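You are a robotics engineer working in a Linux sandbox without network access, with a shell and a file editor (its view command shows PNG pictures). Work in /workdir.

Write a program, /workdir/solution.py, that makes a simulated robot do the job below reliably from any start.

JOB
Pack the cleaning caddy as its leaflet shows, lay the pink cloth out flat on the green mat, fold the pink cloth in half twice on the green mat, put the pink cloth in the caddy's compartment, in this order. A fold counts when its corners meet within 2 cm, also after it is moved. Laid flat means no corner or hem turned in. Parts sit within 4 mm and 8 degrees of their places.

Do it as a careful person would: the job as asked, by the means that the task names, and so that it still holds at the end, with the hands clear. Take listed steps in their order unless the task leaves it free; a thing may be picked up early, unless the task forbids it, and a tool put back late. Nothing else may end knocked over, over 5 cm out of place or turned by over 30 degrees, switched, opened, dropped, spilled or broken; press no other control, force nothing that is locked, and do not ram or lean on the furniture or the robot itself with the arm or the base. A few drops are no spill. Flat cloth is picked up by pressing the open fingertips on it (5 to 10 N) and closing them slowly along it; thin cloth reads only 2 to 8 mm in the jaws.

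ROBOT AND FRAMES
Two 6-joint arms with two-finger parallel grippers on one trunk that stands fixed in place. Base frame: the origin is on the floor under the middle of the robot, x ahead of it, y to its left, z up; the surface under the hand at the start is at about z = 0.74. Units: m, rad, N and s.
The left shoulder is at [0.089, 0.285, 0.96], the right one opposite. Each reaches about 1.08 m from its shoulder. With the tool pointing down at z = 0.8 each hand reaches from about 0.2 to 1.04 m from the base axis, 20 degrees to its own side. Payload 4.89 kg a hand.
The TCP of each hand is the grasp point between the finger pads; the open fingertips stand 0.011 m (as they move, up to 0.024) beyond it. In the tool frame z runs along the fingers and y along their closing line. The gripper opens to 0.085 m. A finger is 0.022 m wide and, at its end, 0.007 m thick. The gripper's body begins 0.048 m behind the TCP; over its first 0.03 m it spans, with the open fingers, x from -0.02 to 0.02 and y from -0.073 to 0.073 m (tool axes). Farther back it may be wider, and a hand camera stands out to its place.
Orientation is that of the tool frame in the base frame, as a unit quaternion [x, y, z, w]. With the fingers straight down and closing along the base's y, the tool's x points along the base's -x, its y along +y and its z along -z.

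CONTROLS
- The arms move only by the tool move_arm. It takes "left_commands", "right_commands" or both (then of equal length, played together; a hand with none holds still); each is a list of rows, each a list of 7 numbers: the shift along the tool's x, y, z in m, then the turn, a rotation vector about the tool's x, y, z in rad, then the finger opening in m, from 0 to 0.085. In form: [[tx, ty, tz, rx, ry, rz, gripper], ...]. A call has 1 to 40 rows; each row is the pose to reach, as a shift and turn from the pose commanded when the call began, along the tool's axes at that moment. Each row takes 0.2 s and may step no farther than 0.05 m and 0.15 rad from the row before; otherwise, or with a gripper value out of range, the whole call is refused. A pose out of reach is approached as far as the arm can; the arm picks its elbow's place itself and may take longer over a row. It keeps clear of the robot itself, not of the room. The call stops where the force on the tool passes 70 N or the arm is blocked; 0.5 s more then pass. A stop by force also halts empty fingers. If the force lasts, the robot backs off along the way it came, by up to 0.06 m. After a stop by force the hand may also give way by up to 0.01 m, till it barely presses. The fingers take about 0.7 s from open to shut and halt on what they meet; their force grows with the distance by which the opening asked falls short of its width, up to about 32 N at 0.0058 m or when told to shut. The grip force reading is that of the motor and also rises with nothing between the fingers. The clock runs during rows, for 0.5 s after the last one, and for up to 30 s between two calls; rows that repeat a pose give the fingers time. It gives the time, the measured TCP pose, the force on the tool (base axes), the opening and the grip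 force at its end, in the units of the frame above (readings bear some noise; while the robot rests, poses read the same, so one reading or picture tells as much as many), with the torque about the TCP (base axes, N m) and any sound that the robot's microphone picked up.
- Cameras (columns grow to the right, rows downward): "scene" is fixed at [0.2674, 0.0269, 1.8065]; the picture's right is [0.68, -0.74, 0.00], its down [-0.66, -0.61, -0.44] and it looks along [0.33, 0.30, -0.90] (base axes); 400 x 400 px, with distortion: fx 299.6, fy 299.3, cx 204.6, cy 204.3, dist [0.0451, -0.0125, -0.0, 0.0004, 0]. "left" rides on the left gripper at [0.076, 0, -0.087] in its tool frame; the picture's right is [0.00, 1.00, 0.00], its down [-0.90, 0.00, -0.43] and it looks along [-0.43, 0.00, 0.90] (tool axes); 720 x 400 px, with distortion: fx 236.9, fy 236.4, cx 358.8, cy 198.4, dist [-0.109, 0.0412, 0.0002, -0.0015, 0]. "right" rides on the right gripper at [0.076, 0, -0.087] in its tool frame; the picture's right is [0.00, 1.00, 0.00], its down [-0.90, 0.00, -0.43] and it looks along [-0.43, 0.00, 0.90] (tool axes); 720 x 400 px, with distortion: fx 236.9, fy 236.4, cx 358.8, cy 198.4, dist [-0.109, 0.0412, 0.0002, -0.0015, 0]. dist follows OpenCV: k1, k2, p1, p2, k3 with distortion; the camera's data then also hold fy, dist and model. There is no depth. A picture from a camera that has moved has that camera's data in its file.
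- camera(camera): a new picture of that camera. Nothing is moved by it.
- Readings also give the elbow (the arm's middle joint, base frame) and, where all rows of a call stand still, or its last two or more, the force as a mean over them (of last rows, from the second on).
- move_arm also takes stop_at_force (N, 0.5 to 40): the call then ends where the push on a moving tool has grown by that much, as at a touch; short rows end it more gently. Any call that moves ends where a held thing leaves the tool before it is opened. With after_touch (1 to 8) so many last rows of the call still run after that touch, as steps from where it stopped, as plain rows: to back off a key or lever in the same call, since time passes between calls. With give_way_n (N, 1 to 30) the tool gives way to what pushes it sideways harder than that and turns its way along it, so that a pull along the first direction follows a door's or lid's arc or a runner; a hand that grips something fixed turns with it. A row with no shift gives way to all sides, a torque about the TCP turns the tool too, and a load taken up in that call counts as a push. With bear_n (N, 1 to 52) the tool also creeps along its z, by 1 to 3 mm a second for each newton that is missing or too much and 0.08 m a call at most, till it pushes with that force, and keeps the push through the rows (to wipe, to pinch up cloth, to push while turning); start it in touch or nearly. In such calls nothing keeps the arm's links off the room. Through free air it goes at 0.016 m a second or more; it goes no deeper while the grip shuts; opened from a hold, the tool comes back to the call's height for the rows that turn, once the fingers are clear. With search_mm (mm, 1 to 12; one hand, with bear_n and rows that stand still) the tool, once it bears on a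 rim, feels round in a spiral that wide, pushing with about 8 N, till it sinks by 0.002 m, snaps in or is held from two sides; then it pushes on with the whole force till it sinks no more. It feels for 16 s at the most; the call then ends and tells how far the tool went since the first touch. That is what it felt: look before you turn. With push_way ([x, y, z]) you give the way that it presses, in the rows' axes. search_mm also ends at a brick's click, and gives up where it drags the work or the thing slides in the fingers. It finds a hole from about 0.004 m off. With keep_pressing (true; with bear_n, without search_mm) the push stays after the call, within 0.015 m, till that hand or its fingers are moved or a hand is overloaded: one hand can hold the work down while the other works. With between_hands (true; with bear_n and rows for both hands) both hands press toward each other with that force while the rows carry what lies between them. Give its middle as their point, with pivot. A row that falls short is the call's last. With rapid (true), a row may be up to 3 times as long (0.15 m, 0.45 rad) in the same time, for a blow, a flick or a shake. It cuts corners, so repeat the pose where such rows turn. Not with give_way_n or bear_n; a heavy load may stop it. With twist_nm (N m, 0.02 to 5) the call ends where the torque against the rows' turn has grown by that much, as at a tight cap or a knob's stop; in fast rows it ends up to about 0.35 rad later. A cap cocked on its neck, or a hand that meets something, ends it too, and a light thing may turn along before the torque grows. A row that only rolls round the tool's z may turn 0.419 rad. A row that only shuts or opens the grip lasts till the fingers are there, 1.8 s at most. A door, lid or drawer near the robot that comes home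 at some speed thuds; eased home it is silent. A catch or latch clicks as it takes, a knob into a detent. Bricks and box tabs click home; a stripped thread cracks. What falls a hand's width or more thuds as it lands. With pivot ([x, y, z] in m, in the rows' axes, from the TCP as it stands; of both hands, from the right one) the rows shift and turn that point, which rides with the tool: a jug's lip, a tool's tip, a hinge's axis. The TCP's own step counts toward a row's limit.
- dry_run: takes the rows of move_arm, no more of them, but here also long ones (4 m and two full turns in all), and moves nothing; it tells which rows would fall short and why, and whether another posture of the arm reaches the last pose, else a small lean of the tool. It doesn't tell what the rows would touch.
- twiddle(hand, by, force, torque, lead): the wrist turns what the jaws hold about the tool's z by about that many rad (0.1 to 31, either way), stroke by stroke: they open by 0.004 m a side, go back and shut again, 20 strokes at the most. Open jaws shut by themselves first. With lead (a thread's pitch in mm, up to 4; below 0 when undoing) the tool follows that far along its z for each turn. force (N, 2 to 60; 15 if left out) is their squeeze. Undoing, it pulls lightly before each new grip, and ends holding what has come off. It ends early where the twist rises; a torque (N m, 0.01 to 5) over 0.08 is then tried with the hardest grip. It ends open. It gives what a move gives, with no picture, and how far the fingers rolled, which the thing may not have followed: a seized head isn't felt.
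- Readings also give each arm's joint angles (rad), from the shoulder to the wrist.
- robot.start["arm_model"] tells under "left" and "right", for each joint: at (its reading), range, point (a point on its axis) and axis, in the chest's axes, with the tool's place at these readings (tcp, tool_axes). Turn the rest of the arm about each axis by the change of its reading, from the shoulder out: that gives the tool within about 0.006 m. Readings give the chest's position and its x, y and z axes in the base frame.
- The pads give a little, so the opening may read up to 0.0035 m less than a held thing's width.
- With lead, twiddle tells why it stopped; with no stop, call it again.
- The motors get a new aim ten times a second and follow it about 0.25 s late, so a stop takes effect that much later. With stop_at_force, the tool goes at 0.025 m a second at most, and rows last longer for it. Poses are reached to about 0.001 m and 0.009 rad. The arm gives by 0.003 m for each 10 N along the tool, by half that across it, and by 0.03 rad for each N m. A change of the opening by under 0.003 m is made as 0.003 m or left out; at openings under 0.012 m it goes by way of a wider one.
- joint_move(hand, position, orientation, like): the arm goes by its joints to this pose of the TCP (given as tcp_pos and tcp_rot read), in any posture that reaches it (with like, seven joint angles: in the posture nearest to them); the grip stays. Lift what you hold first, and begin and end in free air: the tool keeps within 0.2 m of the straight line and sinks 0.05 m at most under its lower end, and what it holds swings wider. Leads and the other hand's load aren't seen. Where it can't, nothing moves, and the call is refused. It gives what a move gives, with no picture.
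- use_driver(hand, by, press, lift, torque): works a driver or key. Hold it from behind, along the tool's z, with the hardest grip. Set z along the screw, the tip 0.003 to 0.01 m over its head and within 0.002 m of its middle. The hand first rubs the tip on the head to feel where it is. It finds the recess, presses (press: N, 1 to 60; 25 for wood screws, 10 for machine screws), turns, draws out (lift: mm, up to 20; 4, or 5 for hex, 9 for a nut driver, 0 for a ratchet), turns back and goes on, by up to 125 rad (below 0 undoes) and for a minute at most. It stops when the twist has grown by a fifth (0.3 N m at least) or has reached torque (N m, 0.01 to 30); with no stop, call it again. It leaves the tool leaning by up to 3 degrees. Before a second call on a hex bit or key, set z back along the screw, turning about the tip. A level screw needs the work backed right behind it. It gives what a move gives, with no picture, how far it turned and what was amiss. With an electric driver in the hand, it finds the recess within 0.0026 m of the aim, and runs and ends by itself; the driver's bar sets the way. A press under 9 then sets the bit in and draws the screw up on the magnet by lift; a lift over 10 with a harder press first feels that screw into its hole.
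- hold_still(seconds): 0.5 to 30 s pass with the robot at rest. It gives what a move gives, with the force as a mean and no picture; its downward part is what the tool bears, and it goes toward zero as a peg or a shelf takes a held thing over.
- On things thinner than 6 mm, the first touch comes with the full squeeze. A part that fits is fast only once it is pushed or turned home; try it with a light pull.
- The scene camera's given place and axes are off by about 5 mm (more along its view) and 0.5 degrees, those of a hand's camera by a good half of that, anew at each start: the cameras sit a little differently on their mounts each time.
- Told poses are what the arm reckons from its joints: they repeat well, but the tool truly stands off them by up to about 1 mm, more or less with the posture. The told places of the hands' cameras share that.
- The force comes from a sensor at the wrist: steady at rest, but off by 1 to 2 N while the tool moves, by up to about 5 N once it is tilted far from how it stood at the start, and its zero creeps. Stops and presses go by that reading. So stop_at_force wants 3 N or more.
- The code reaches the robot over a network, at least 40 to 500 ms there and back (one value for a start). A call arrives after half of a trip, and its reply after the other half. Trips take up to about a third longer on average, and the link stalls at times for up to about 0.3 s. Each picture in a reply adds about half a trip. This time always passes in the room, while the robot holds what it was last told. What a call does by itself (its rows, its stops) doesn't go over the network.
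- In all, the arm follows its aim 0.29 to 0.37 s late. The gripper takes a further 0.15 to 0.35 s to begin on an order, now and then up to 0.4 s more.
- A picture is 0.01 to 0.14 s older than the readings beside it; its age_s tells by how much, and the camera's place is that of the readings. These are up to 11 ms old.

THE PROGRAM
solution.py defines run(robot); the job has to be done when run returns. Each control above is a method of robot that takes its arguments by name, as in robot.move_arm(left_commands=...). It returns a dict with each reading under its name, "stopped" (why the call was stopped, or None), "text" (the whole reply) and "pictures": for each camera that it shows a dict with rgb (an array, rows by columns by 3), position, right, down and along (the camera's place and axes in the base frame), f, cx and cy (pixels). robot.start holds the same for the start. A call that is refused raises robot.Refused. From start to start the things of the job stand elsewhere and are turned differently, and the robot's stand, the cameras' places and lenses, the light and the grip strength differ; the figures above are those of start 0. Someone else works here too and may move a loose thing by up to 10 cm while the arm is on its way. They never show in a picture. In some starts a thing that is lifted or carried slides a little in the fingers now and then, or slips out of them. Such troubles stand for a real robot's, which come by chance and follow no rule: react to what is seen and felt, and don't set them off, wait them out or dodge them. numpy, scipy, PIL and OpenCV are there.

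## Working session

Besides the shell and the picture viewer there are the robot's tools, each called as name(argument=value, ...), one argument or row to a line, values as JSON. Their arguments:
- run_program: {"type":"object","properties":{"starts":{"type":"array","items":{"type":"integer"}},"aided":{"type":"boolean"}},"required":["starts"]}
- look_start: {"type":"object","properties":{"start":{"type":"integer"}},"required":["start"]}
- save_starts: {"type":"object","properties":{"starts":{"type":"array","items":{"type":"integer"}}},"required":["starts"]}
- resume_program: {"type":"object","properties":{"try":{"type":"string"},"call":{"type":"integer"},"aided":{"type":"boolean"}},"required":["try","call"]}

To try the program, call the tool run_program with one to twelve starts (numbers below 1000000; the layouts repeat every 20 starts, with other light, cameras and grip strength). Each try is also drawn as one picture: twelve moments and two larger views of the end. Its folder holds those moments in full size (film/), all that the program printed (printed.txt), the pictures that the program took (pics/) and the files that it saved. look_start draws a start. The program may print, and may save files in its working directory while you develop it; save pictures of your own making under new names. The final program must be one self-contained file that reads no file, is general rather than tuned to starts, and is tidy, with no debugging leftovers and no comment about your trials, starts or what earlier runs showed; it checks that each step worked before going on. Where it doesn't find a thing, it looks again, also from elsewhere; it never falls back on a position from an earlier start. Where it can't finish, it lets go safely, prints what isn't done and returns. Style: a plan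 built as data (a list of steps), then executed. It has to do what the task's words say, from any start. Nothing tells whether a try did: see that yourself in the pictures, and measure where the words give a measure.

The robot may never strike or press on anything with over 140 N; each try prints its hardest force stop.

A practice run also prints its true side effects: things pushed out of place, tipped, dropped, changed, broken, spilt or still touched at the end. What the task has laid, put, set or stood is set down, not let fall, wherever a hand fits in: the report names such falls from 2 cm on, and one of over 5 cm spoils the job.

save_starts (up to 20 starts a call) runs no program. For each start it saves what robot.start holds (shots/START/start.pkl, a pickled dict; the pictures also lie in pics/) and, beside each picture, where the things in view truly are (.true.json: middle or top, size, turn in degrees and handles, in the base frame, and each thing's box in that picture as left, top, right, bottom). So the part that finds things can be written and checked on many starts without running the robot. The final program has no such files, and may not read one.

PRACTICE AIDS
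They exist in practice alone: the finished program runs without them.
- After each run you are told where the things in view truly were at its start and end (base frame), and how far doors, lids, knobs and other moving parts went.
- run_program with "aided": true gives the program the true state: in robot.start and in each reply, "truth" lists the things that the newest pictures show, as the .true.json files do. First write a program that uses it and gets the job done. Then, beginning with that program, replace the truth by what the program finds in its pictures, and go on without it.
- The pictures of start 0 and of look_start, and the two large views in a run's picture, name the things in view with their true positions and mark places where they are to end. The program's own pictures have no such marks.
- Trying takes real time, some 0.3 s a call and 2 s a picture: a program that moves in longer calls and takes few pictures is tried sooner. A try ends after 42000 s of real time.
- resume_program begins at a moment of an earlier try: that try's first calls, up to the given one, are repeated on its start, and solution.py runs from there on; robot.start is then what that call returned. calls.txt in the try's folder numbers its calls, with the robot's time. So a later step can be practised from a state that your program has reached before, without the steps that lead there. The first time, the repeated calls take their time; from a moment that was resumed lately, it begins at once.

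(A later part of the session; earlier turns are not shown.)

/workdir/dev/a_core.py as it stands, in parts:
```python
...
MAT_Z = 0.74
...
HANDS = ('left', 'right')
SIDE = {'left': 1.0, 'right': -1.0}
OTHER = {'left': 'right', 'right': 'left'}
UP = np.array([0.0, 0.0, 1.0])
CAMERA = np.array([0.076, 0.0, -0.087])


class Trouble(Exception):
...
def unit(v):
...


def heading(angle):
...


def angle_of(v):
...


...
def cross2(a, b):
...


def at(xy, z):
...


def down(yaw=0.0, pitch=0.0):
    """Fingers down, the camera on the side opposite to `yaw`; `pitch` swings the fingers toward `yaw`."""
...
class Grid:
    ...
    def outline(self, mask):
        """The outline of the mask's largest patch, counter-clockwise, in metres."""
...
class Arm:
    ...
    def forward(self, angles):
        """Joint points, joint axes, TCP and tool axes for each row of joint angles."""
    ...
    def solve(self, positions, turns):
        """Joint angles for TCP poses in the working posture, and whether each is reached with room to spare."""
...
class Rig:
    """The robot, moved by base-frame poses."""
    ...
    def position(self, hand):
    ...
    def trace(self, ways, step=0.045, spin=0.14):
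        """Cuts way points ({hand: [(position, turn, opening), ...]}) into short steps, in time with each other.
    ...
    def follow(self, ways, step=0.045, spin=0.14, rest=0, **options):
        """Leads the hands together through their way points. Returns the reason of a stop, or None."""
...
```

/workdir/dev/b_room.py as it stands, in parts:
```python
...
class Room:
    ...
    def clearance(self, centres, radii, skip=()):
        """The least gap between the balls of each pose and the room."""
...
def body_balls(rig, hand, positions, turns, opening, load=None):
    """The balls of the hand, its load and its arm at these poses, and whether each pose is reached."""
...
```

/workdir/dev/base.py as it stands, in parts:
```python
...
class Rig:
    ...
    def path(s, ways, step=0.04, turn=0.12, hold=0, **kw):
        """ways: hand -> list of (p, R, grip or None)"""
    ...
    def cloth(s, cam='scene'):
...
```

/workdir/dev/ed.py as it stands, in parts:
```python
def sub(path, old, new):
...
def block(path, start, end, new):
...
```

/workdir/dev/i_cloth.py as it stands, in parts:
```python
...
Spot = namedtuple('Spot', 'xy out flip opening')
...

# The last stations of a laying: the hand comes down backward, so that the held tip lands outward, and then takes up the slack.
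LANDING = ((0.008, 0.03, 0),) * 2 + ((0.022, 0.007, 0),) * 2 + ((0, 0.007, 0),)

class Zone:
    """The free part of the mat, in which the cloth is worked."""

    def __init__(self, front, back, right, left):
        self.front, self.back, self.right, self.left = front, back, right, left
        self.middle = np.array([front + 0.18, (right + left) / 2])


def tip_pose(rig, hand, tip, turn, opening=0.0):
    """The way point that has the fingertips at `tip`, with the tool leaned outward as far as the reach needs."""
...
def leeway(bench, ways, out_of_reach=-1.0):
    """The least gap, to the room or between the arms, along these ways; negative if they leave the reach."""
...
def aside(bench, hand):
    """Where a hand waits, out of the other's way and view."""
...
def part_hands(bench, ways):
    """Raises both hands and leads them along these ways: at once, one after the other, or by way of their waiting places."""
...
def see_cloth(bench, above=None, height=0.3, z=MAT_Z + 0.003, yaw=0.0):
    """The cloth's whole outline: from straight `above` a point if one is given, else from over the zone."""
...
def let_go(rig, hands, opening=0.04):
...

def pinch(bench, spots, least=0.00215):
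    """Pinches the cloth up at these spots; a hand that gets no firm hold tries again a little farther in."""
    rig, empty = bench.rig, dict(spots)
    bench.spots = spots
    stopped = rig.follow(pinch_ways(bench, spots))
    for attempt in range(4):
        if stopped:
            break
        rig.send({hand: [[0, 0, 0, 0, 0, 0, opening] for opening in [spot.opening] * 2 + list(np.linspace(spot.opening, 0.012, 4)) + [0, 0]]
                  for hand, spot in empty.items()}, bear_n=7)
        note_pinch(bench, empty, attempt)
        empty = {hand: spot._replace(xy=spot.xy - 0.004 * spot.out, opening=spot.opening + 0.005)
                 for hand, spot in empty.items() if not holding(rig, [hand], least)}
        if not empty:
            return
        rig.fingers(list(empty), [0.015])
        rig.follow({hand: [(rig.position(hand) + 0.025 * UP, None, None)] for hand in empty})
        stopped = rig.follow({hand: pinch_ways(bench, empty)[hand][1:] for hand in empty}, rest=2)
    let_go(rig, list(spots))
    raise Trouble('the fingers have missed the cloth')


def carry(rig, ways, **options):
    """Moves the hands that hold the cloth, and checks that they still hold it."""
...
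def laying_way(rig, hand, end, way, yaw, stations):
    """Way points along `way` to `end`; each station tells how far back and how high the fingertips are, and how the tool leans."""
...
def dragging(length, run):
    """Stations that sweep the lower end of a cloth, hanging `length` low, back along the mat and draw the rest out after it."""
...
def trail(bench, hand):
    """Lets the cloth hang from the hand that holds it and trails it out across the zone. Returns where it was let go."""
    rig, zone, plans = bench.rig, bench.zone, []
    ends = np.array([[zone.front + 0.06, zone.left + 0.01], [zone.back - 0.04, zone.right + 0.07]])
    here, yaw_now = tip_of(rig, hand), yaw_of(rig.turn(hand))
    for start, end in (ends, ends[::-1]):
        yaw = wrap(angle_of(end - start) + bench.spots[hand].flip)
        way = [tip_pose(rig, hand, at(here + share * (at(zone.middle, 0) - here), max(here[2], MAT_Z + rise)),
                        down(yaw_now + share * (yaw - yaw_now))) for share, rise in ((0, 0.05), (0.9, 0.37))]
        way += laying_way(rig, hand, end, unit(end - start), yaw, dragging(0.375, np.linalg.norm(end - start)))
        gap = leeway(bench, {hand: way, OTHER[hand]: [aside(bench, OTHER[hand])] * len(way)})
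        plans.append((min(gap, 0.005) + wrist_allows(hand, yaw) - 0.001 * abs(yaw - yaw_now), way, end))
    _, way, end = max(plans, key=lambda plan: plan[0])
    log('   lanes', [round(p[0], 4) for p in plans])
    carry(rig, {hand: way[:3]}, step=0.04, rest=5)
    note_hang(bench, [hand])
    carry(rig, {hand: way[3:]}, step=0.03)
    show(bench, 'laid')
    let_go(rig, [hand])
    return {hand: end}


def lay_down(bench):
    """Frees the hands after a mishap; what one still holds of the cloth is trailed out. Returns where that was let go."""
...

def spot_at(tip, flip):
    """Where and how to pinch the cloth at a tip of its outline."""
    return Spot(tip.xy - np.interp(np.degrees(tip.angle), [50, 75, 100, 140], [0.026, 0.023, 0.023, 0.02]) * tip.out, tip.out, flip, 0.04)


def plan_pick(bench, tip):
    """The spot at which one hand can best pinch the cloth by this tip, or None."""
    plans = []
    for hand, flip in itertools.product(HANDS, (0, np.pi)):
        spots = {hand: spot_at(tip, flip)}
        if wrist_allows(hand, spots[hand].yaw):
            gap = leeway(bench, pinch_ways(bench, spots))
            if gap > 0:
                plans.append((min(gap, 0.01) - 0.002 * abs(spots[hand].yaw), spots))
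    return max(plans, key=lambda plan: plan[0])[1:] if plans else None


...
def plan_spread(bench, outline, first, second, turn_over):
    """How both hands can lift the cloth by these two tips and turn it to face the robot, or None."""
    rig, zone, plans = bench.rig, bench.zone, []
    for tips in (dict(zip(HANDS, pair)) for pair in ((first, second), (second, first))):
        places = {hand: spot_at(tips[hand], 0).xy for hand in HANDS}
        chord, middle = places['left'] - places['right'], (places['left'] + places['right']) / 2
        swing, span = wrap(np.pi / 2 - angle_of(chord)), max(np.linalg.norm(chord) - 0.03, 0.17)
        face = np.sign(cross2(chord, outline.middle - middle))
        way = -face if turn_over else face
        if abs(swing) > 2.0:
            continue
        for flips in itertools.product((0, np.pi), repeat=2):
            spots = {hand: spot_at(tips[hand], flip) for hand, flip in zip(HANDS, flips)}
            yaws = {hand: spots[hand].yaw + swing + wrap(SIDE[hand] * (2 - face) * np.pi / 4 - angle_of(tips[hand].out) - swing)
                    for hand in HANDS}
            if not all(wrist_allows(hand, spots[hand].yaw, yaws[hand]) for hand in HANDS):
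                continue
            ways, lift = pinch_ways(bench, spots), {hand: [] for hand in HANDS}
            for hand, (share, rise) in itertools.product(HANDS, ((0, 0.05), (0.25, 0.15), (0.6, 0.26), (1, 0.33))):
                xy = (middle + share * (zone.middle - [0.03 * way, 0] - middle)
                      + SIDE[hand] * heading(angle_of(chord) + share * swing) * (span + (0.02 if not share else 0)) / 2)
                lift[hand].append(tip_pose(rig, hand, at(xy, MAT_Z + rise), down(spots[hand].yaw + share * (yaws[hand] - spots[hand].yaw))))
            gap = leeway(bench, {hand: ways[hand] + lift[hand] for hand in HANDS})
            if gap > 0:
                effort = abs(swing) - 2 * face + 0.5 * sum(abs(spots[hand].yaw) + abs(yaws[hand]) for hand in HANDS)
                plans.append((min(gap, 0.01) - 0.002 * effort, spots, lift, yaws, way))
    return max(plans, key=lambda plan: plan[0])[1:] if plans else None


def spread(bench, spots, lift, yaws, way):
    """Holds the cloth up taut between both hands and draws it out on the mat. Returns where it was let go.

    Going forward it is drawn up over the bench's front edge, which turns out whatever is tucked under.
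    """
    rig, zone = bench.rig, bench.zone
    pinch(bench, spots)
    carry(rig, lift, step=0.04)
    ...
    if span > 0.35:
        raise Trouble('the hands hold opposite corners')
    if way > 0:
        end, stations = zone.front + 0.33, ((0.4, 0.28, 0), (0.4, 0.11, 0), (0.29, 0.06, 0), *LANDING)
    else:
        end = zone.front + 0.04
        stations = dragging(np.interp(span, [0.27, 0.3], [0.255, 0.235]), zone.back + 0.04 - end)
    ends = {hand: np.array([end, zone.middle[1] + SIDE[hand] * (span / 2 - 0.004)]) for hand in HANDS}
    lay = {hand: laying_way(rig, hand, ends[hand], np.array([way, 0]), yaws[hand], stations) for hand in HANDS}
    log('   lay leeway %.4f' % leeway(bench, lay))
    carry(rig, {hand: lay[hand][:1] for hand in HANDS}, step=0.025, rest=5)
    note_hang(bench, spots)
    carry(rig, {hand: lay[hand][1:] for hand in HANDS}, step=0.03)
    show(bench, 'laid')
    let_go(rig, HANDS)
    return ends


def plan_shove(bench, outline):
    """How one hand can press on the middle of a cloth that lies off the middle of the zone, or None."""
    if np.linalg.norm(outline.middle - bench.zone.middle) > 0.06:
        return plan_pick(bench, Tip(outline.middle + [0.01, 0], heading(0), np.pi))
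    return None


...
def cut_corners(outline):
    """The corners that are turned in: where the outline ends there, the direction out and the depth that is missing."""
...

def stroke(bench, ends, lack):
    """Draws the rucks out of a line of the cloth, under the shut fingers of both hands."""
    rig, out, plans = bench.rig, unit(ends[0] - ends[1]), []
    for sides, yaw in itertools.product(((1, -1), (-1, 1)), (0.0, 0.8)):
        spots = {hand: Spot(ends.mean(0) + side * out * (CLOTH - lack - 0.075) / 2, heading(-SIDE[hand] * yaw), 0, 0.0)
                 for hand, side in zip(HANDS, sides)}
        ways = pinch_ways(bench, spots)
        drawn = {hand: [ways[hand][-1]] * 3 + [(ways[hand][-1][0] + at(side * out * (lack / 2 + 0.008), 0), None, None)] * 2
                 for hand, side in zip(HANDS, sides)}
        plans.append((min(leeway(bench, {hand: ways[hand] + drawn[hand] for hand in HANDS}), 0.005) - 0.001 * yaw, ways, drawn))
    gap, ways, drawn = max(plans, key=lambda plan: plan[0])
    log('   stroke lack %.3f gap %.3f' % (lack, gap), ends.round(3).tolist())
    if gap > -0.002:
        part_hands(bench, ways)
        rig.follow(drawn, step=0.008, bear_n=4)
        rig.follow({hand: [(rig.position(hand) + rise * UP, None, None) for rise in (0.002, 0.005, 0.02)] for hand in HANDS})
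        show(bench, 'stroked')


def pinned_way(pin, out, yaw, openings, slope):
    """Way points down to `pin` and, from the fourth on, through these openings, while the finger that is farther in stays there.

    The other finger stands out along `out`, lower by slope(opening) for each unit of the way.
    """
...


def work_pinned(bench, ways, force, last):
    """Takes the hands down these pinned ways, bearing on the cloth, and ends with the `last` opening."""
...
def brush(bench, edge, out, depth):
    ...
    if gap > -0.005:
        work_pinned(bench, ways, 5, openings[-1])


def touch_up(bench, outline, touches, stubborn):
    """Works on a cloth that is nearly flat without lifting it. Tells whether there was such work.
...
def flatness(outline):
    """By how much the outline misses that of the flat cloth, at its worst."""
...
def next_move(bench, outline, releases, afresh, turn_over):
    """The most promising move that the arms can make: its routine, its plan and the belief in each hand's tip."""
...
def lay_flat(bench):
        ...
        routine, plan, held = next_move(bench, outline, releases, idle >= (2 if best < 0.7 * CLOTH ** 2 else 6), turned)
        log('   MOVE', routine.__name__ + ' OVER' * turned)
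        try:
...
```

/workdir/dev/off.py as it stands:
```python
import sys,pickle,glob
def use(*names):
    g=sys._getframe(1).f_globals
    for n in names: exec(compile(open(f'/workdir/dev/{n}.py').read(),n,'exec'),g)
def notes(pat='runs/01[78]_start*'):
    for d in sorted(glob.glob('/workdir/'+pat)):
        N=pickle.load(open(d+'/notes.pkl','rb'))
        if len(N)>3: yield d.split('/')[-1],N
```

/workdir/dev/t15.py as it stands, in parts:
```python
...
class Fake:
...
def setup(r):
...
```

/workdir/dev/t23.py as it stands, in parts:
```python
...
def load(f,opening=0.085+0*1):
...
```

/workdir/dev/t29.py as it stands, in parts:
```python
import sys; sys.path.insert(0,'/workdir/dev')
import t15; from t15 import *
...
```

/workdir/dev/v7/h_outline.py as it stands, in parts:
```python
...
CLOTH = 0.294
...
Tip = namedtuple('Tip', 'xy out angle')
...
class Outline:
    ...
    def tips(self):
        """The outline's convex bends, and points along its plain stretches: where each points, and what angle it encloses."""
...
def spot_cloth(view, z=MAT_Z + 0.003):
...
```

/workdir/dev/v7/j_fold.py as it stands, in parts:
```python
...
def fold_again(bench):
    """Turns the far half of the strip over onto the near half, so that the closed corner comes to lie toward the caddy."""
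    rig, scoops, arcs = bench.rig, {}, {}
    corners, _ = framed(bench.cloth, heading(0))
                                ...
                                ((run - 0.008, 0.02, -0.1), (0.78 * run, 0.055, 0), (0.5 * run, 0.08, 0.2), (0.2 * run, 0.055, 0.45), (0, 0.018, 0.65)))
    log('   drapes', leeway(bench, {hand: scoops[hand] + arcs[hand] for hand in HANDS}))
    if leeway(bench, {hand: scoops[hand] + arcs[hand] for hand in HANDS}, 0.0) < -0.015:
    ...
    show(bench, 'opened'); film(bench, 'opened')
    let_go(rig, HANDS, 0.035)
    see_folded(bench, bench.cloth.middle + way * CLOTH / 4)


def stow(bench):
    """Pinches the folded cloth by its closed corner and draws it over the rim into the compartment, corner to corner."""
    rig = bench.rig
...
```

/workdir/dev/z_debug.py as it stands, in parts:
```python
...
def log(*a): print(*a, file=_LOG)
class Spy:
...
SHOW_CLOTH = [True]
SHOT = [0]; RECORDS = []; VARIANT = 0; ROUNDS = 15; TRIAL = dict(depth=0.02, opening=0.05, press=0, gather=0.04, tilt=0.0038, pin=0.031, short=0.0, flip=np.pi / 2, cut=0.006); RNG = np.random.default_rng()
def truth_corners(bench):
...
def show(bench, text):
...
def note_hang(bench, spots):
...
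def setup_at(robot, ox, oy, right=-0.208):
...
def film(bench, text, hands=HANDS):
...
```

```bash
cd /workdir/dev; mkdir -p v8; cp [a-k]_*.py z_debug.py v8/; cat ed.py; cat r9.py r10.py; python3 - <<'E'
import sys; sys.path.insert(0,'/workdir/dev')
from ed import *
p='/workdir/dev/i_cloth.py'
block(p,'def spot_at(tip, flip):','def plan_pick(','''def spot_at(tip, flip, toward):
    """Where and how to pinch the cloth at a tip of its outline.

    A square corner is pinched so that the ridge runs along the weave, beside the hem that leads more nearly `toward` a point.
    """
    if not np.radians(68) < tip.angle < np.radians(112):
        return Spot(tip.xy - np.interp(np.degrees(tip.angle), [50, 140], [0.026, 0.02]) * tip.out, tip.out, flip, 0.04)
    side = np.copysign(1, cross2(toward - tip.xy, tip.out))
    hem = angle_of(-tip.out) + side * tip.angle / 2
    along = TRIAL['along'] + max(0.035 / np.tan(tip.angle), -0.003)
    return Spot(tip.xy + along * heading(hem) + TRIAL['inward'] * heading(hem - side * np.pi / 2), -heading(hem), flip, TRIAL['span'])


''')
sub(p,'''    for hand, flip in itertools.product(HANDS, (0, np.pi)):
        spots = {hand: spot_at(tip, flip)}''','''    for hand, flip in itertools.product(HANDS, (0, np.pi)):
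        spots = {hand: spot_at(tip, flip, bench.zone.middle)}''')
sub(p,"places = {hand: spot_at(tips[hand], 0).xy for hand in HANDS}","places = {hand: spot_at(tips[hand], 0, tips[OTHER[hand]].xy).xy for hand in HANDS}")
sub(p,"spots = {hand: spot_at(tips[hand], flip) for hand, flip in zip(HANDS, flips)}","spots = {hand: spot_at(tips[hand], flip, tips[OTHER[hand]].xy) for hand, flip in zip(HANDS, flips)}")
sub(p,"return plan_pick(bench, Tip(outline.middle + [0.01, 0], heading(0), np.pi))","return plan_pick(bench, Tip(outline.middle + [0.01, 0], heading(0), np.pi))")
block(p,'''    if way > 0:
        end, stations''','def plan_shove(','''    if way > 0:
        end, stations = zone.front + 0.245, ((0.315, 0.27, 0), (0.315, 0.11, 0), (0.21, 0.06, 0), *LANDING)
    else:
        end = zone.front + 0.09
        stations = dragging(np.interp(span, [0.27, 0.3], [0.25, 0.235]), zone.back + 0.04 - end)
    ends, ahead = {hand: np.array([end, zone.middle[1] + SIDE[hand] * (span / 2 - 0.003)]) for hand in HANDS}, np.array([way, 0])
    lay = {hand: laying_way(rig, hand, ends[hand], ahead, yaws[hand], stations) for hand in HANDS}
    log('   lay leeway %.4f' % leeway(bench, lay))
    carry(rig, {hand: lay[hand][:1] for hand in HANDS}, step=0.025, rest=5)
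    note_hang(bench, spots); film(bench, 'hang')
    carry(rig, {hand: lay[hand][1:] for hand in HANDS}, step=0.03)
    show(bench, 'laid'); film(bench, 'laid')
    rig.follow({hand: [tip_pose(rig, hand, at(ends[hand] + (opening / 2 + drawn) * ahead, MAT_Z + 0.005), down(yaws[hand]), opening)
                       for opening, drawn in SMOOTHING] for hand in HANDS}, bear_n=4)
    film(bench, 'smoothed')
    lift_off(rig, HANDS)
    return {hand: xy + 0.05 * ahead for hand, xy in ends.items()}


''')
block(p,'# The last stations of a laying','class Zone','''# The last stations of a laying: the hand comes down backward, so that the held tip lands outward.
LANDING = ((-0.016, 0.024, 0),) * 2 + ((0, 0.005, 0),)

# Then the fingers, bearing on the cloth, open its ridge and take up the slack: their opening, and how far they have drawn.
SMOOTHING = [(0, 0)] * 3 + [(opening, 0) for opening in np.arange(0.012, 0.045, 0.004)] + [(0.044, drawn) for drawn in (0, 0.008, 0.016, 0.024, 0.024)]


''')
sub(p,'''def pinch(bench, spots, least''','''def lift_off(rig, hands):
    rig.follow({hand: [(rig.position(hand) + rise * UP, None, None) for rise in (0.002, 0.005, 0.025)] for hand in hands})


def pinch(bench, spots, least''')
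sub(p,'''    carry(rig, {hand: way[3:]}, step=0.03)
    show''','''    carry(rig, {hand: way[3:]}, step=0.03)
    show''')
sub(p,"ends = np.array([[zone.front + 0.06, zone.left + 0.01], [zone.back - 0.04, zone.right + 0.07]])","ends = np.array([[zone.front + 0.07, zone.left], [zone.back - 0.05, zone.right + 0.08]])")
block(p,'def stroke(bench, ends, lack):','def pinned_way(','''def stroke(bench, ends, lack):
    """Draws the rucks out of a line of the cloth, under the fingers of both hands; the tools lean apart if they need room."""
    rig, out, plans = bench.rig, unit(ends[0] - ends[1]), []
    for lean, yaw, sides in itertools.product((0.0, 0.35), (0.0, 1.57), ((1, -1), (-1, 1))):
        ways, drawn = {}, {}
        for hand, side in zip(HANDS, sides):
            turn = Rot.from_euler('x', -SIDE[hand] * lean) * down(-SIDE[hand] * yaw)
            poses = [tip_pose(rig, hand, at(ends.mean(0) + side * out * length / 2, MAT_Z + rise), turn, 0.016) for length, rise in
                     [(CLOTH - lack - 0.075, rise) for rise in (0.09, 0.04, 0.009 + 0.02 * lean)] + [(CLOTH - 0.061, 0.009 + 0.02 * lean)]]
            ways[hand], drawn[hand] = poses[:3], poses[2:3] * 4 + poses[3:] * 2
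        gap = min(leeway(bench, {hand: ways[hand] + drawn[hand] for hand in HANDS}, stay=True), 0.012)
        plans.append((gap - 0.004 * lean - 0.001 * abs(yaw - 1.57 * abs(out[0])), ways, drawn))
    gap, ways, drawn = max(plans, key=lambda plan: plan[0])
    log('   stroke lack %.3f gap %.3f' % (lack, gap), ends.round(3).tolist())
    if gap > 0:
        part_hands(bench, ways)
        rig.follow(drawn, step=0.008, bear_n=4)
        lift_off(rig, HANDS)
        show(bench, 'stroked')


''')
sub(p,"' OVER' * turned","' OVER' * bool(turned)")
z='/workdir/dev/z_debug.py'
sub(z,"TRIAL = dict(depth=0.02,","TRIAL = dict(along=0.018, inward=0.028, span=0.04, depth=0.02,")
E
sed -n '/^def leeway/,/^def wrist_allows/p' i_cloth.py; cat t29.py t27.py
```

```text
def sub(path, old, new):
    s=open(path).read(); assert s.count(old)==1,(path,old,s.count(old)); open(path,'w').write(s.replace(old,new))
def block(path, start, end, new):
    s=open(path).read(); i=s.index(start); j=s.index(end,i) if end else len(s); open(path,'w').write(s[:i]+new+s[j:])
def run(robot):
    robot = Spy(robot); bench = setup_at(robot, 0, 0); rig = bench.rig
    bench.cloth = see_cloth(bench); flatness(bench.cloth)
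    for step in (fold_once, fold_again, stow):
        try: log('==', step.__name__); step(bench)
        except Trouble as e: log('TROUBLE', e); print('TROUBLE', step.__name__, e); break
    print('clock', robot.clock)
def run(robot):
    robot = Spy(robot); bench = setup_at(robot, 0, 0); rig = bench.rig
    o = see_cloth(bench, np.array([0.676, 0.033]), 0.3); flatness(o); TRIAL['cut'] = -1
    c = cut_corners(o); TRIAL['cut'] = 0.006
    brush(bench, *max(c, key=lambda k: k[0] @ [1, 1]))
    o = see_cloth(bench, o.middle, 0.3); flatness(o); cut_corners(o)
    routine, plan, held = next_move(bench, o, [], False, True); log('MOVE', routine.__name__); routine(bench, *plan)
    global ROUNDS
    ROUNDS = 4
    try: lay_flat(bench)
    except Trouble as e: log('TROUBLE', e)
    print('clock', robot.clock)
def leeway(bench, ways, out_of_reach=-1.0):
    """The least gap, to the room or between the arms, along these ways; negative if they leave the reach."""
    rig = bench.rig
    count = len(next(iter(ways.values())))
    poses = rig.trace({hand: ways.get(hand, [(rig.position(hand), None, None)] * count) for hand in HANDS}, step=0.04, spin=0.2)
    balls, gaps = [], []
    for hand, way in poses.items():
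        centres, radii, reached = body_balls(rig, hand, np.array([p for p, _, _ in way[1:]]),
                                             Rot.concatenate([r for _, r, _ in way[1:]]), 0.04)
        balls.append((centres, radii))
        gaps.append(min(bench.room.clearance(centres, radii).min() + 0.008, np.inf if reached.all() else out_of_reach))
    (left, left_radii), (right, right_radii) = balls
    return min(*gaps, (np.linalg.norm(left[:, :, None] - right[:, None], axis=-1) - left_radii[:, None] - right_radii).min())


def wrist_allows(hand, *yaws):
import sys; sys.path.insert(0,'/workdir/dev')
import t15; from t15 import *
t15.log=lambda *a: print(*a) if not str(a[0]).startswith('   part') else None
for n in ('show','note_pinch','film','note_hang','note_choice'): setattr(t15,n,lambda *a:None)
for a in sys.argv[1:]:
    d,ks=a.split(':'); R=pickle.load(open(glob.glob('/workdir/runs/*'+d+'/cloth.pkl')[-1],'rb'))
    for r in [r for r in R if str(r['n']) in ks.split(',')]:
        bench=setup(r); o=spot_cloth(bench.view); print('==',d,r['n'],r['truth']['lies_open'],round(flatness(o),4)); t=time.time()
        touches=[]; touch_up(bench,o,touches,True); touch_up(bench,o,touches,True)
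        routine,plan,held=next_move(bench,o,[],False,True); routine(bench,*plan); print(routine.__name__,round(time.time()-t,1))
import sys; sys.path.insert(0,'/workdir/dev')
import t15; from t15 import *
out=[]
t15.log=lambda *a: out.append(' '.join(str(x) for x in a)) if any(k in str(a[0]) for k in ('drapes','part')) else None
for n in ('show','note_pinch','film','note_hang'): setattr(t15,n,lambda *a:None)
class O:
    def __init__(s,mid,hx,hy,yaw=0):
        s.c=np.array(mid)+(np.array([[-1,-1],[1,-1],[1,1],[-1,1]])*[hx,hy])@np.array([heading(yaw),heading(yaw+np.pi/2)]); s.middle=np.array(mid); s.line=s.c
    def frame(s): return s.c,0.0
    def corners(s): return s.c
for ox,oy in [(0,0),(-.05,-.05),(0,.05),(.1,.1),(.1,.05),(.05,.05),(-.05,.1),(-.1,-.05),(0,-.05),(-.1,.1),(-.05,0),(-.1,.05)]:
    f=Fake([0.5,0.1,1.1]); bench=setup_at(f,ox,oy); out.clear()
    bench.find_caddy=lambda *a: None
    bench.cloth=O(bench.zone.middle,0.148,0.148,0.1)
    def see(bench,above=None,height=0.3,z=0,yaw=0.0):
        turn=down(yaw,-0.15); tcp=at(above,MAT_Z+height)-turn.apply(CAMERA)
        part_hands(bench,{'left':[tip_pose(bench.rig,'left',tcp+turn.apply(UP)*tip_reach(OPEN),turn,OPEN)],'right':[aside(bench,'right')]})
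        return O(above,0.148/bench.folds,0.074)
    t15.see_cloth=see
    oc=t15.carry
    def carry2(rig,ways,**k):
        g=leeway(bench,ways)
        if g<0.003: out.append('carry %.3f'%g)
        oc(rig,ways,**k)
    t15.carry=carry2
    for st in (fold_once,fold_again,stow):
        out.append('|'+st.__name__)
        try: st(bench)
        except Trouble as e: out.append('TROUBLE %s'%e)
    t15.carry=oc
    print((ox,oy),' '.join(o.strip() for o in out))
```

```bash
cd /workdir/dev; python3 - <<'E'
import sys; sys.path.insert(0,'/workdir/dev')
from ed import *
p='/workdir/dev/i_cloth.py'
block(p,'def leeway(','def wrist_allows','''def leeway(bench, ways, out_of_reach=-1.0, transit=True):
    """The least gap, to the room or between the arms, along these ways and, with `transit`, on the way to them."""
    rig = bench.rig
    count = len(next(iter(ways.values())))
    ways = {hand: ways.get(hand, [(rig.position(hand), None, None)] * count) for hand in HANDS}
    first = 1 if transit else len(rig.trace({hand: way[:1] for hand, way in ways.items()}, step=0.04, spin=0.2)['left']) - 1
    balls, gaps = [], []
    for hand, way in rig.trace(ways, step=0.04, spin=0.2).items():
        centres, radii, reached = body_balls(rig, hand, np.array([p for p, _, _ in way[first:]]),
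                                             Rot.concatenate([r for _, r, _ in way[first:]]), 0.04)
        balls.append((centres, radii + 0.008 * (radii > 0.05)))
        gaps.append(min(bench.room.clearance(centres, radii).min() + 0.008, np.inf if reached.all() else out_of_reach))
    (left, left_radii), (right, right_radii) = balls
    return min(*gaps, (np.linalg.norm(left[:, :, None] - right[:, None], axis=-1) - left_radii[:, None] - right_radii).min())


''')
sub(p,"for hand in HANDS}, stay=True), 0.012)","for hand in HANDS}, transit=False), 0.012)")
sub(p,"gap = leeway(bench, {hand: way, OTHER[hand]: [aside(bench, OTHER[hand])] * len(way)})\n            plans.append((min(gap, 0.005) - 0.001 * abs(yaw), {hand: way}))","gap = leeway(bench, {hand: way, OTHER[hand]: [aside(bench, OTHER[hand])] * len(way)}, transit=False)\n            plans.append((min(gap, 0.005) - 0.001 * abs(yaw), {hand: way}))")
sub(p,"        work_pinned(bench, ways, 5, openings[-1])\n","        work_pinned(bench, ways, 5, openings[-1])\n        lift_off(bench.rig, ways)\n")
j='/workdir/dev/j_fold.py'
sub(j,"rig, scoops, arcs = bench.rig, {}, {}","rig, scoops, arcs, sweeps = bench.rig, {}, {}, {}")
sub(j,"    log('   drapes', leeway(bench, {hand: scoops","        sweeps[hand] = pinned_way(end - 0.026 * way, way, spot.yaw, np.arange(0.012, 0.053, 0.005), lambda opening: 0.0)\n    log('   drapes', leeway(bench, {hand: scoops")
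sub(j,"""    let_go(rig, HANDS, 0.035)
""","""    let_go(rig, HANDS, 0.035)
    show(bench, 'let go')
    work_pinned(bench, sweeps, 4, 0.052)
    lift_off(rig, HANDS)
    show(bench, 'swept'); film(bench, 'swept')
""")
E
cat t15.py; python3 t27.py 2>&1 | cut -c1-420
```

```text
import sys,os; sys.path.insert(0,'/workdir/dev'); os.chdir('/tmp')
from off import *
use('a_core','b_room','c_sight','d_items','f_bench','g_pack','h_outline','i_cloth','j_fold','z_debug')
log=lambda *a: print(*a) if any(k in str(a[0]) for k in ('CHOICE','lanes','leeway','no way')) else None
class Fake:
    def __init__(s,tcp):
        s.start={'arm_model':MODEL,'chest position':[0,0,0.96],'chest axes':np.eye(3),'left_tcp_pos':tcp,'left_tcp_rot':[0,1,0,0],'right_tcp_pos':[0.4369,-0.279,1.06],'right_tcp_rot':[0,1,0,0],'left_grip_width':0.085,'right_grip_width':0.085}; s.n=0; s.truth={}
    def move_arm(s,**kw):
        r=dict(s.start); r['stopped']=None
        for h in HANDS:
            if h+'_commands' in kw:
                rows=np.array(kw[h+'_commands']); assert len(rows)<=40
                if kw.get('stop_at_force')==4: rows=rows[:8]; r['stopped']='force'
                d=np.diff(np.r_[np.zeros((1,3)),rows[:,:3]],axis=0); assert np.linalg.norm(d,axis=1).max()<=(0.15 if kw.get('rapid') else 0.05)
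                Rr=Rot.from_quat(r[h+'_tcp_rot']); r[h+'_tcp_pos']=np.array(r[h+'_tcp_pos'])+Rr.apply(rows[-1,:3]); r[h+'_tcp_rot']=(Rr*Rot.from_rotvec(rows[-1,3:6])).as_quat(); r[h+'_grip_width']=max(rows[-1,6],0.0035)
        s.start=r; return r
def setup(r):
    rig=Rig(Fake(r['tcp'])); bench=Bench(rig); z=r['zone']; bench.corner=np.array([z['front'],z['left']+0.357]); bench.room=Room(bench.corner[1]+0.021,z['front']+float(os.environ.get('BACK',0.39))); bench.room.things['caddy']=Caddy((z['front']+0.253,z['left']+0.165),0)
    for item in ITEMS: bench.room.things[item.name]=bench.seat_of(item)
    bench.zone=Zone(z['front'],bench.room.boards_x,z['right'],z['left']); rig.robot.truth={'pink cloth':r['truth']}
    bench.view=View(r['pic'],r['tcp'],Rot.from_quat(r['quat']),r['width']); return bench
if __name__=='__main__':
  for a in sys.argv[1:]:
    d,ks=a.split(':'); R=pickle.load(open(glob.glob('/workdir/runs/*'+d+'/cloth.pkl')[-1],'rb'))
    for k in ks.split(','):
        r=R[int(k)]; bench=setup(r); o=spot_cloth(bench.view); record(bench,o)
        t=time.time(); routine,plan,held=next_move(bench,o,[],False,False); print(d,k,'front %.2f'%bench.zone.front,routine.__name__,{h:round(float(b),2) for h,b in held.items()},round(time.time()-t,1),'s')
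        try: routine(bench,*plan)
        except Trouble as e: print(e)
(0, 0) |fold_once drapes [(-0.0, 11), (0.0047, 6)] part [0.051] |fold_again drapes -0.019897039590975912 TROUBLE the hands have no room at the end of the cloth |stow part [0.163] part [0.026] TROUBLE the cloth is not inside the compartment
(-0.05, -0.05) |fold_once drapes [(-0.0, 11), (0.0047, 6)] part [0.051] |fold_again drapes -0.019897039590975843 TROUBLE the hands have no room at the end of the cloth |stow part [0.171] part [0.019] TROUBLE the cloth is not inside the compartment
(0, 0.05) |fold_once drapes [(-0.0, 11), (0.0047, 6)] part [0.051] |fold_again drapes -0.019897039590975912 TROUBLE the hands have no room at the end of the cloth |stow part [0.119] part [0.036] TROUBLE the cloth is not inside the compartment
(0.1, 0.1) |fold_once drapes [(-0.0, 11), (0.0047, 6)] part [0.041] |fold_again drapes -0.01989703959097587 TROUBLE the hands have no room at the end of the cloth |stow part [0.14] part [0.038] TROUBLE the cloth is not inside the compartment
(0.1, 0.05) |fold_once drapes [(-0.0, 11), (0.0047, 6)] part [0.043] |fold_again drapes -0.019897039590975774 TROUBLE the hands have no room at the end of the cloth |stow part [0.168] part [0.031] TROUBLE the cloth is not inside the compartment
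(0.05, 0.05) |fold_once drapes [(-0.0, 11), (0.0047, 6)] part [0.049] |fold_again drapes -0.019897039590975746 TROUBLE the hands have no room at the end of the cloth |stow part [0.139] part [0.033] TROUBLE the cloth is not inside the compartment
(-0.05, 0.1) |fold_once drapes [(-0.0, 11), (0.0047, 6)] part [0.051] |fold_again drapes -0.019897039590975857 TROUBLE the hands have no room at the end of the cloth |stow part [0.088] part [0.038] TROUBLE the cloth is not inside the compartment
(-0.1, -0.05) |fold_once drapes [(-0.0, 11), (0.0047, 6)] part [0.051] |fold_again drapes -0.019897039590975912 TROUBLE the hands have no room at the end of the cloth |stow part [0.171] part [0.02] TROUBLE the cloth is not inside the compartment
(0, -0.05) |fold_once drapes [(-0.0, 11), (0.0047, 6)] part [0.051] |fold_again drapes -0.019897039590975912 TROUBLE the hands have no room at the end of the cloth |stow part [0.171] part [0.018] TROUBLE the cloth is not inside the compartment
(-0.1, 0.1) |fold_once drapes [(-0.0, 11), (0.0047, 6)] part [0.051] |fold_again drapes -0.019897039590975704 TROUBLE the hands have no room at the end of the cloth |stow part [0.092] part [0.038] TROUBLE the cloth is not inside the compartment
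(-0.05, 0) |fold_once drapes [(-0.0, 11), (0.0047, 6)] part [0.051] |fold_again drapes -0.019897039590975843 TROUBLE the hands have no room at the end of the cloth |stow part [0.167] part [0.029] TROUBLE the cloth is not inside the compartment
(-0.1, 0.05) |fold_once drapes [(-0.0, 11), (0.0047, 6)] part [0.051] |fold_again drapes -0.019897039590975912 TROUBLE the hands have no room at the end of the cloth |stow part [0.127] part [0.038] TROUBLE the cloth is not inside the compartment
```

```bash
cd /workdir/dev; cat > t33.py <<'E'
import sys; sys.path.insert(0,'/workdir/dev')
import t15; from t15 import *
rig=Rig(Fake([0.5,0.1,1.1]))
for l,r in [((0.724,0.2095,0.8654),(0.527,0.1835,0.8647)),((0.8526,0.1171,0.8346),(0.6482,0.0998,0.8577)),((0.5044,-0.0016,0.8644),(0.6981,0.0228,0.8642)),((0.6437,0.0915,0.7652),(0.6437,-0.0255,0.7655)),((0.7649,0.024,0.7715),(0.5533,0.0191,0.7705)),((0.7624,0.1326,0.7706),(0.5564,0.1339,0.771))]:
    a,ra,_=body_balls(rig,'left',np.array(l),down(),0.0); b,rb,_=body_balls(rig,'right',np.array(r),down(),0.0)
    g=np.linalg.norm(a[0][:,None]-b[0][None],axis=-1)-ra[:,None]-rb
    g=g[-10:,-10:]; i,j=np.unravel_index(g.argmin(),g.shape); print(round(g.min(),4),i,j,a[0][-10+i].round(3),b[0][-10+j].round(3))
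    # dense
    def dense(h,p):
        ang,_=rig.arms[h].solve(np.array(p),down()); P=rig.arms[h].forward(ang)[0][0]
        return [np.linspace(P[k],P[k+1],30) for k in (2,3,4)]
    A,B=dense('left',l),dense('right',r)
    print('   ',[[round(float(np.linalg.norm(x[:,None]-y,axis=-1).min()),3) for y in B] for x in A])
E
python3 t33.py
```

```text
0.0231 7 9 [0.625 0.221 1.107] [0.527 0.184 1.007]
    [[0.336, 0.263, 0.22], [0.217, 0.197, 0.145], [0.217, 0.197, 0.145]]
0.0147 7 9 [0.755 0.138 1.077] [0.648 0.1   1.   ]
    [[0.347, 0.256, 0.211], [0.236, 0.212, 0.137], [0.236, 0.212, 0.137]]
0.0225 9 7 [ 0.504 -0.002  1.006] [ 0.607 -0.019  1.106]
    [[0.341, 0.217, 0.217], [0.274, 0.197, 0.197], [0.224, 0.145, 0.144]]
-0.005 9 9 [0.644 0.092 0.907] [ 0.644 -0.025  0.908]
    [[0.425, 0.31, 0.29], [0.308, 0.187, 0.18], [0.291, 0.182, 0.117]]
0.0377 7 9 [0.671 0.058 1.013] [0.553 0.019 0.913]
    [[0.363, 0.29, 0.244], [0.243, 0.221, 0.16], [0.243, 0.221, 0.16]]
0.0263 7 9 [0.665 0.154 1.013] [0.556 0.134 0.913]
    [[0.33, 0.263, 0.219], [0.212, 0.198, 0.148], [0.212, 0.198, 0.148]]
```

```bash
cd /workdir/dev; python3 - <<'E'
import sys; sys.path.insert(0,'/workdir/dev')
from ed import *
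p='/workdir/dev/i_cloth.py'
sub(p,"balls.append((centres, radii + 0.008 * (radii > 0.05)))","balls.append((centres, radii + 0.024 * (np.arange(-len(radii), 0) == WRIST_BALL)))")
a='/workdir/dev/a_core.py'
sub(a,"CAMERA = np.array([0.076, 0.0, -0.087])\n","CAMERA = np.array([0.076, 0.0, -0.087])\nWRIST_BALL = -3  # the ball at the wrist's bend, where a motor stands out toward the other arm\n")
E
python3 t27.py 2>&1 | cut -c1-330; cat > t29.py <<'E'
import sys; sys.path.insert(0,'/workdir/dev')
import t15; from t15 import *
t15.log=lambda *a: print(*a) if not str(a[0]).startswith('   part') else None
for n in ('show','note_pinch','film','note_hang','note_choice'): setattr(t15,n,lambda *a:None)
for a in sys.argv[1:]:
    d,ks=a.split(':'); R=pickle.load(open(glob.glob('/workdir/runs/*'+d+'/cloth.pkl')[-1],'rb'))
    for r in [r for r in R if str(r['n']) in ks.split(',')]:
        bench=setup(r); o=spot_cloth(bench.view); print('==',d,r['n'],r['truth']['lies_open'],round(flatness(o),4)); t=time.time()
        touches=[]; touch_up(bench,o,touches,True); touch_up(bench,o,touches,True)
        routine,plan,held=next_move(bench,o,[],False,False); routine(bench,*plan); print(routine.__name__,{h:(s.xy.round(3),s.out.round(2),round(s.yaw,2)) for h,s in plan[0].items()},round(time.time()-t,1))
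E
python3 t29.py 039_start425:257,199 039_start429:215,229
```

```text
(0, 0) |fold_once drapes [(-0.0, 11), (0.0047, 6)] part [0.035] |fold_again drapes -0.00600000000000004 part [-0.006, -0.007, -0.089, -0.009, -0.01] carry -0.006 carry -0.006 part [-0.006, -0.007, -0.008, -0.009, -0.01] part [0.028] |stow part [0.171] part [0.026]
(-0.05, -0.05) |fold_once drapes [(-0.0, 11), (0.0047, 6)] part [0.035] |fold_again drapes -0.00600000000000004 part [-0.006, -0.007, -0.085, -0.009, -0.01] carry -0.006 carry -0.006 part [-0.006, -0.007, -0.008, -0.009, -0.01] part [0.028] |stow part [0.171] part [0.019]
(0, 0.05) |fold_once drapes [(-0.0, 11), (0.0047, 6)] part [0.035] |fold_again drapes -0.00600000000000004 part [-0.006, -0.007, -0.093, -0.009, -0.01] carry -0.006 carry -0.006 part [-0.006, -0.007, -0.008, -0.009, -0.01] part [0.028] |stow part [0.171] part [0.036]
(0.1, 0.1) |fold_once drapes [(-0.0, 11), (0.0047, 6)] part [0.035] |fold_again drapes -0.00600000000000004 part [-0.006, -0.007, -0.098, -0.009, -0.01] carry -0.006 carry -0.006 part [-0.006, -0.007, -0.008, -0.009, -0.01] part [0.028] |stow part [0.171] part [0.038]
(0.1, 0.05) |fold_once drapes [(-0.0003, 11), (0.0044, 6)] part [0.035] |fold_again drapes -0.00600000000000004 part [-0.006, -0.007, -0.097, -0.009, -0.01] carry -0.006 carry -0.006 part [-0.006, -0.007, -0.008, -0.009, -0.01] part [0.028] |stow part [0.171] part [0.031]
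(0.05, 0.05) |fold_once drapes [(-0.0, 11), (0.0047, 6)] part [0.035] |fold_again drapes -0.00600000000000004 part [-0.006, -0.007, -0.095, -0.009, -0.01] carry -0.006 carry -0.006 part [-0.006, -0.007, -0.008, -0.009, -0.01] part [0.028] |stow part [0.171] part [0.033]
(-0.05, 0.1) |fold_once drapes [(-0.0, 11), (0.0047, 6)] part [0.035] |fold_again drapes -0.00600000000000004 part [-0.006, -0.007, -0.093, -0.009, -0.01] carry -0.006 carry -0.006 part [-0.006, -0.007, -0.008, -0.009, -0.01] part [0.028] |stow part [0.157] part [0.038]
(-0.1, -0.05) |fold_once drapes [(-0.0, 11), (0.0047, 6)] part [0.036] |fold_again drapes -0.00600000000000004 part [-0.006, -0.007, -0.083, -0.009, -0.01] carry -0.006 carry -0.006 part [-0.006, -0.007, -0.008, -0.009, -0.01] part [0.028] |stow part [0.171] part [0.02]
(0, -0.05) |fold_once drapes [(-0.0, 11), (0.0047, 6)] part [0.035] |fold_again drapes -0.00600000000000004 part [-0.006, -0.007, -0.087, -0.009, -0.01] carry -0.006 carry -0.006 part [-0.006, -0.007, -0.008, -0.009, -0.01] part [0.028] |stow part [0.171] part [0.018]
(-0.1, 0.1) |fold_once drapes [(-0.0, 11), (0.0047, 6)] part [0.035] |fold_again drapes -0.00600000000000004 part [-0.006, -0.007, -0.091, -0.009, -0.01] carry -0.006 carry -0.006 part [-0.006, -0.007, -0.008, -0.009, -0.01] part [0.028] |stow part [0.16] part [0.038]
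(-0.05, 0) |fold_once drapes [(-0.0, 11), (0.0047, 6)] part [0.035] |fold_again drapes -0.00600000000000004 part [-0.006, -0.007, -0.087, -0.009, -0.01] carry -0.006 carry -0.006 part [-0.006, -0.007, -0.008, -0.009, -0.01] part [0.028] |stow part [0.171] part [0.029]
(-0.1, 0.05) |fold_once drapes [(-0.0, 11), (0.0047, 6)] part [0.036] |fold_again drapes -0.00600000000000004 part [-0.006, -0.007, -0.089, -0.009, -0.01] carry -0.006 carry -0.006 part [-0.006, -0.007, -0.008, -0.009, -0.01] part [0.028] |stow part [0.171] part [0.038]
   flat? sides [0.221 0.285 0.285 0.292] stray 0.028 area 0.837 [0.132 0.074 0.083 0.091]
== 039_start425 199 0.84 0.0729
   corner depths [ 1.7 -4.  20.4  1.4]
   MOVE brush 1
   brush depth 0.020 gap 0.004 [0.847 0.026] [ 0.78 -0.63]
   corner depths [ 1.7 -4.  20.4  1.4]
   span 0.251 way 1
   lay leeway 0.0188
spread {'left': (array([0.829, 0.038]), array([ 0.78, -0.63]), -0.68), 'right': (array([0.589, 0.006]), array([-0.73, -0.69]), 0.76)} 1.1
   flat? sides [0.264 0.293 0.284 0.279] stray 0.018 area 0.906 [0.058 0.04  0.056 0.057]
== 039_start425 257 0.9 0.0299
   corner depths [14.   6.2 -4.2 -5.8]
   MOVE stroke 3
   stroke lack 0.007 gap 0.012 [[0.755, 0.253], [0.785, -0.032]]
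   stroke lack 0.018 gap 0.012 [[0.859, 0.256], [0.896, -0.018]]
   stroke lack 0.025 gap 0.011 [[0.901, 0.122], [0.633, 0.095]]
   corner depths [14.   6.2 -4.2 -5.8]
   MOVE brush 2
   brush depth 0.014 gap 0.004 [0.634 0.232] [-0.74  0.67]
   brush depth 0.006 gap 0.004 [ 0.649 -0.046] [-0.62 -0.78]
   no way for (20, 9) 0.81
   no way for (9, 20) 0.81
   no way for (29, 20) 0.44
   no way for (20, 29) 0.44
   no way for (9, 21) 0.29
   no way for (9, 22) 0.28
   no way for (9, 19) 0.27
   no way for (29, 39) 0.26
   no way for (20, 10) 0.26
   span 0.252 way 1
   lay leeway 0.0188
spread {'left': (array([0.896, 0.058]), array([0.96, 0.29]), 0.29), 'right': (array([ 0.665, -0.018]), array([-0.99, -0.15]), 0.15)} 5.1
   flat? sides [0.278 0.295 0.278 0.255] stray 0.014 area 0.875 [0.059 0.051 0.102 0.059]
== 039_start429 215 0.87 0.0394
   corner depths [ 12.3   6.2   5.2 -13.1]
   MOVE stroke 5
   stroke lack 0.015 gap 0.012 [[0.611, 0.255], [0.631, -0.023]]
   stroke lack 0.039 gap 0.012 [[0.718, 0.249], [0.739, -0.005]]
   stroke lack 0.013 gap 0.011 [[0.76, 0.126], [0.479, 0.105]]
   stroke lack 0.026 gap 0.011 [[0.749, 0.225], [0.48, 0.217]]
   stroke lack 0.023 gap 0.011 [[0.766, 0.027], [0.497, -0.009]]
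   corner depths [ 12.3   6.2   5.2 -13.1]
   MOVE brush 2
   brush depth 0.012 gap 0.004 [0.481 0.243] [-0.73  0.68]
   brush depth 0.006 gap 0.004 [ 0.498 -0.038] [-0.62 -0.79]
   no way for (34, 24) 0.5
   no way for (24, 34) 0.5
   span 0.255 way -1
   lay leeway 0.0188
spread {'left': (array([0.51 , 0.228]), array([0.14, 0.99]), 1.43), 'right': (array([ 0.528, -0.017]), array([ 0.15, -0.99]), -1.42)} 4.7
   flat? sides [0.291 0.288 0.292 0.287] stray 0.012 area 0.964 [0.04  0.024 0.054 0.042]
== 039_start429 229 0.96 0.0154
   corner depths [11.5  3.  10.   1.2]
   MOVE stroke 3
   stroke lack 0.005 gap 0.012 [[0.618, 0.265], [0.637, -0.024]]
   stroke lack 0.010 gap 0.011 [[0.763, 0.24], [0.48, 0.222]]
   stroke lack 0.007 gap 0.011 [[0.781, 0.018], [0.494, 0.0]]
   corner depths [11.5  3.  10.   1.2]
   MOVE brush 2
   brush depth 0.012 gap 0.004 [0.48  0.247] [-0.76  0.65]
   brush depth 0.010 gap 0.004 [ 0.776 -0.007] [ 0.76 -0.65]
   span 0.252 way -1
   lay leeway 0.0188
spread {'left': (array([0.745, 0.24 ]), array([1.  , 0.04]), 0.04), 'right': (array([0.503, 0.226]), array([-1. , -0.1]), 0.1)} 3.0
```

```bash
cd /workdir/dev; cat > r11.py <<'E'
def run(robot):
    global ROUNDS
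    robot = Spy(robot); bench = setup_at(robot, 0, 0); rig = bench.rig
    for want in (1, -1, 1):
        o = see_cloth(bench); flatness(o); cut_corners(o)
        tips = sorted(o.tips(), key=lambda t: t.angle)[:4]
        pairs = [(a, b) for a, b in itertools.combinations(tips, 2) if 0.25 < np.linalg.norm(a.xy - b.xy) < 0.32]
        plans = [p for p in (plan_spread(bench, o, a, b, False) for a, b in pairs) if p]
        plan = max(plans, key=lambda p: p[3] * want); log('   MOVE spread')
        try: spread(bench, *plan)
        except Trouble as e: log('TROUBLE', e); lay_down(bench); break
    ROUNDS = 4
    try:
        for step in (lay_flat, fold_once, fold_again):
            log('==', step.__name__); step(bench)
    except Trouble as e: log('TROUBLE', e); print('TROUBLE', step.__name__, e)
    print('clock', robot.clock)
E
./mk.sh h_outline.py i_cloth.py j_fold.py k_plan.py z_debug.py r11.py
```

```text
(no output)
```

resume_program(
  try="032_start301",
  call=171,
  aided=true,
)

```text
start 301: the program ran to its end; ended at 647 s after 102 calls; force stops 0; side effects: none; picture: runs/040_start301/film.png
truly, at the start (base frame, m): alcohol bottle middle [0.556, 0.574, 0.789], turned -53.0 degrees; contact cleaner can middle [0.526, 0.287, 0.792], turned 127.0 degrees; swab tube middle [0.489, 0.531, 0.785], turned -112.0 degrees; flux pen middle [0.533, 0.389, 0.799], turned -90.0 degrees; grease pot middle [0.519, 0.069, 0.765], turned -143.0 degrees; solder tube middle [0.729, 0.187, 0.783], turned 54.0 degrees; pink cloth middle [0.771, -0.018, 0.759], its own corners [[0.732, -0.047, 0.741], [0.704, 0.018, 0.761], [0.694, -0.006, 0.764], [0.894, -0.104, 0.754]], 24% lying open; green mat top [0.798, -0.012, 0.74], turned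 90.0 degrees; caddy's compartment top [0.71, 0.373, 0.745], turned 90.0 degrees; direction contact pad middle [0.523, -0.25, 0.75], turned -90.0 degrees; cleaning caddy middle [0.71, 0.435, 0.755], turned -90.0 degrees; direction key middle [0.713, -0.265, 0.747], turned -90.0 degrees; menu key middle [0.773, -0.215, 0.747], turned -90.0 degrees; front shell middle [0.613, -0.315, 0.752], turned -90.0 degrees; button contact pad middle [0.523, -0.325, 0.75], turned -90.0 degrees; menu key middle [0.773, -0.265, 0.747], turned -90.0 degrees
truly, at the end (base frame, m): alcohol bottle middle [0.775, 0.566, 0.794], turned -53.0 degrees; contact cleaner can middle [0.775, 0.507, 0.797], turned 127.0 degrees; swab tube middle [0.709, 0.565, 0.79], turned -112.0 degrees; flux pen middle [0.71, 0.507, 0.804], turned -90.0 degrees; grease pot middle [0.643, 0.565, 0.77], turned -143.0 degrees; solder tube middle [0.644, 0.507, 0.788], turned 54.0 degrees; pink cloth middle [0.518, 0.015, 0.744], its own corners [[0.45, -0.06, 0.746], [0.47, -0.053, 0.755], [0.453, -0.057, 0.741], [0.455, -0.059, 0.742]], 26% lying open; green mat top [0.798, -0.012, 0.74], turned 90.0 degrees; caddy's compartment top [0.71, 0.373, 0.745], turned 90.0 degrees; button contact pad middle [0.523, -0.325, 0.75], turned -90.0 degrees; direction contact pad middle [0.523, -0.25, 0.75], turned -90.0 degrees; menu key middle [0.773, -0.215, 0.747], turned -90.0 degrees; menu contact pad middle [0.523, -0.395, 0.75], turned -90.0 degrees; direction key middle [0.713, -0.265, 0.747], turned -90.0 degrees; front shell middle [0.613, -0.315, 0.752], turned -90.0 degrees; menu key middle [0.773, -0.265, 0.747], turned -90.0 degrees
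clock 646.5
```

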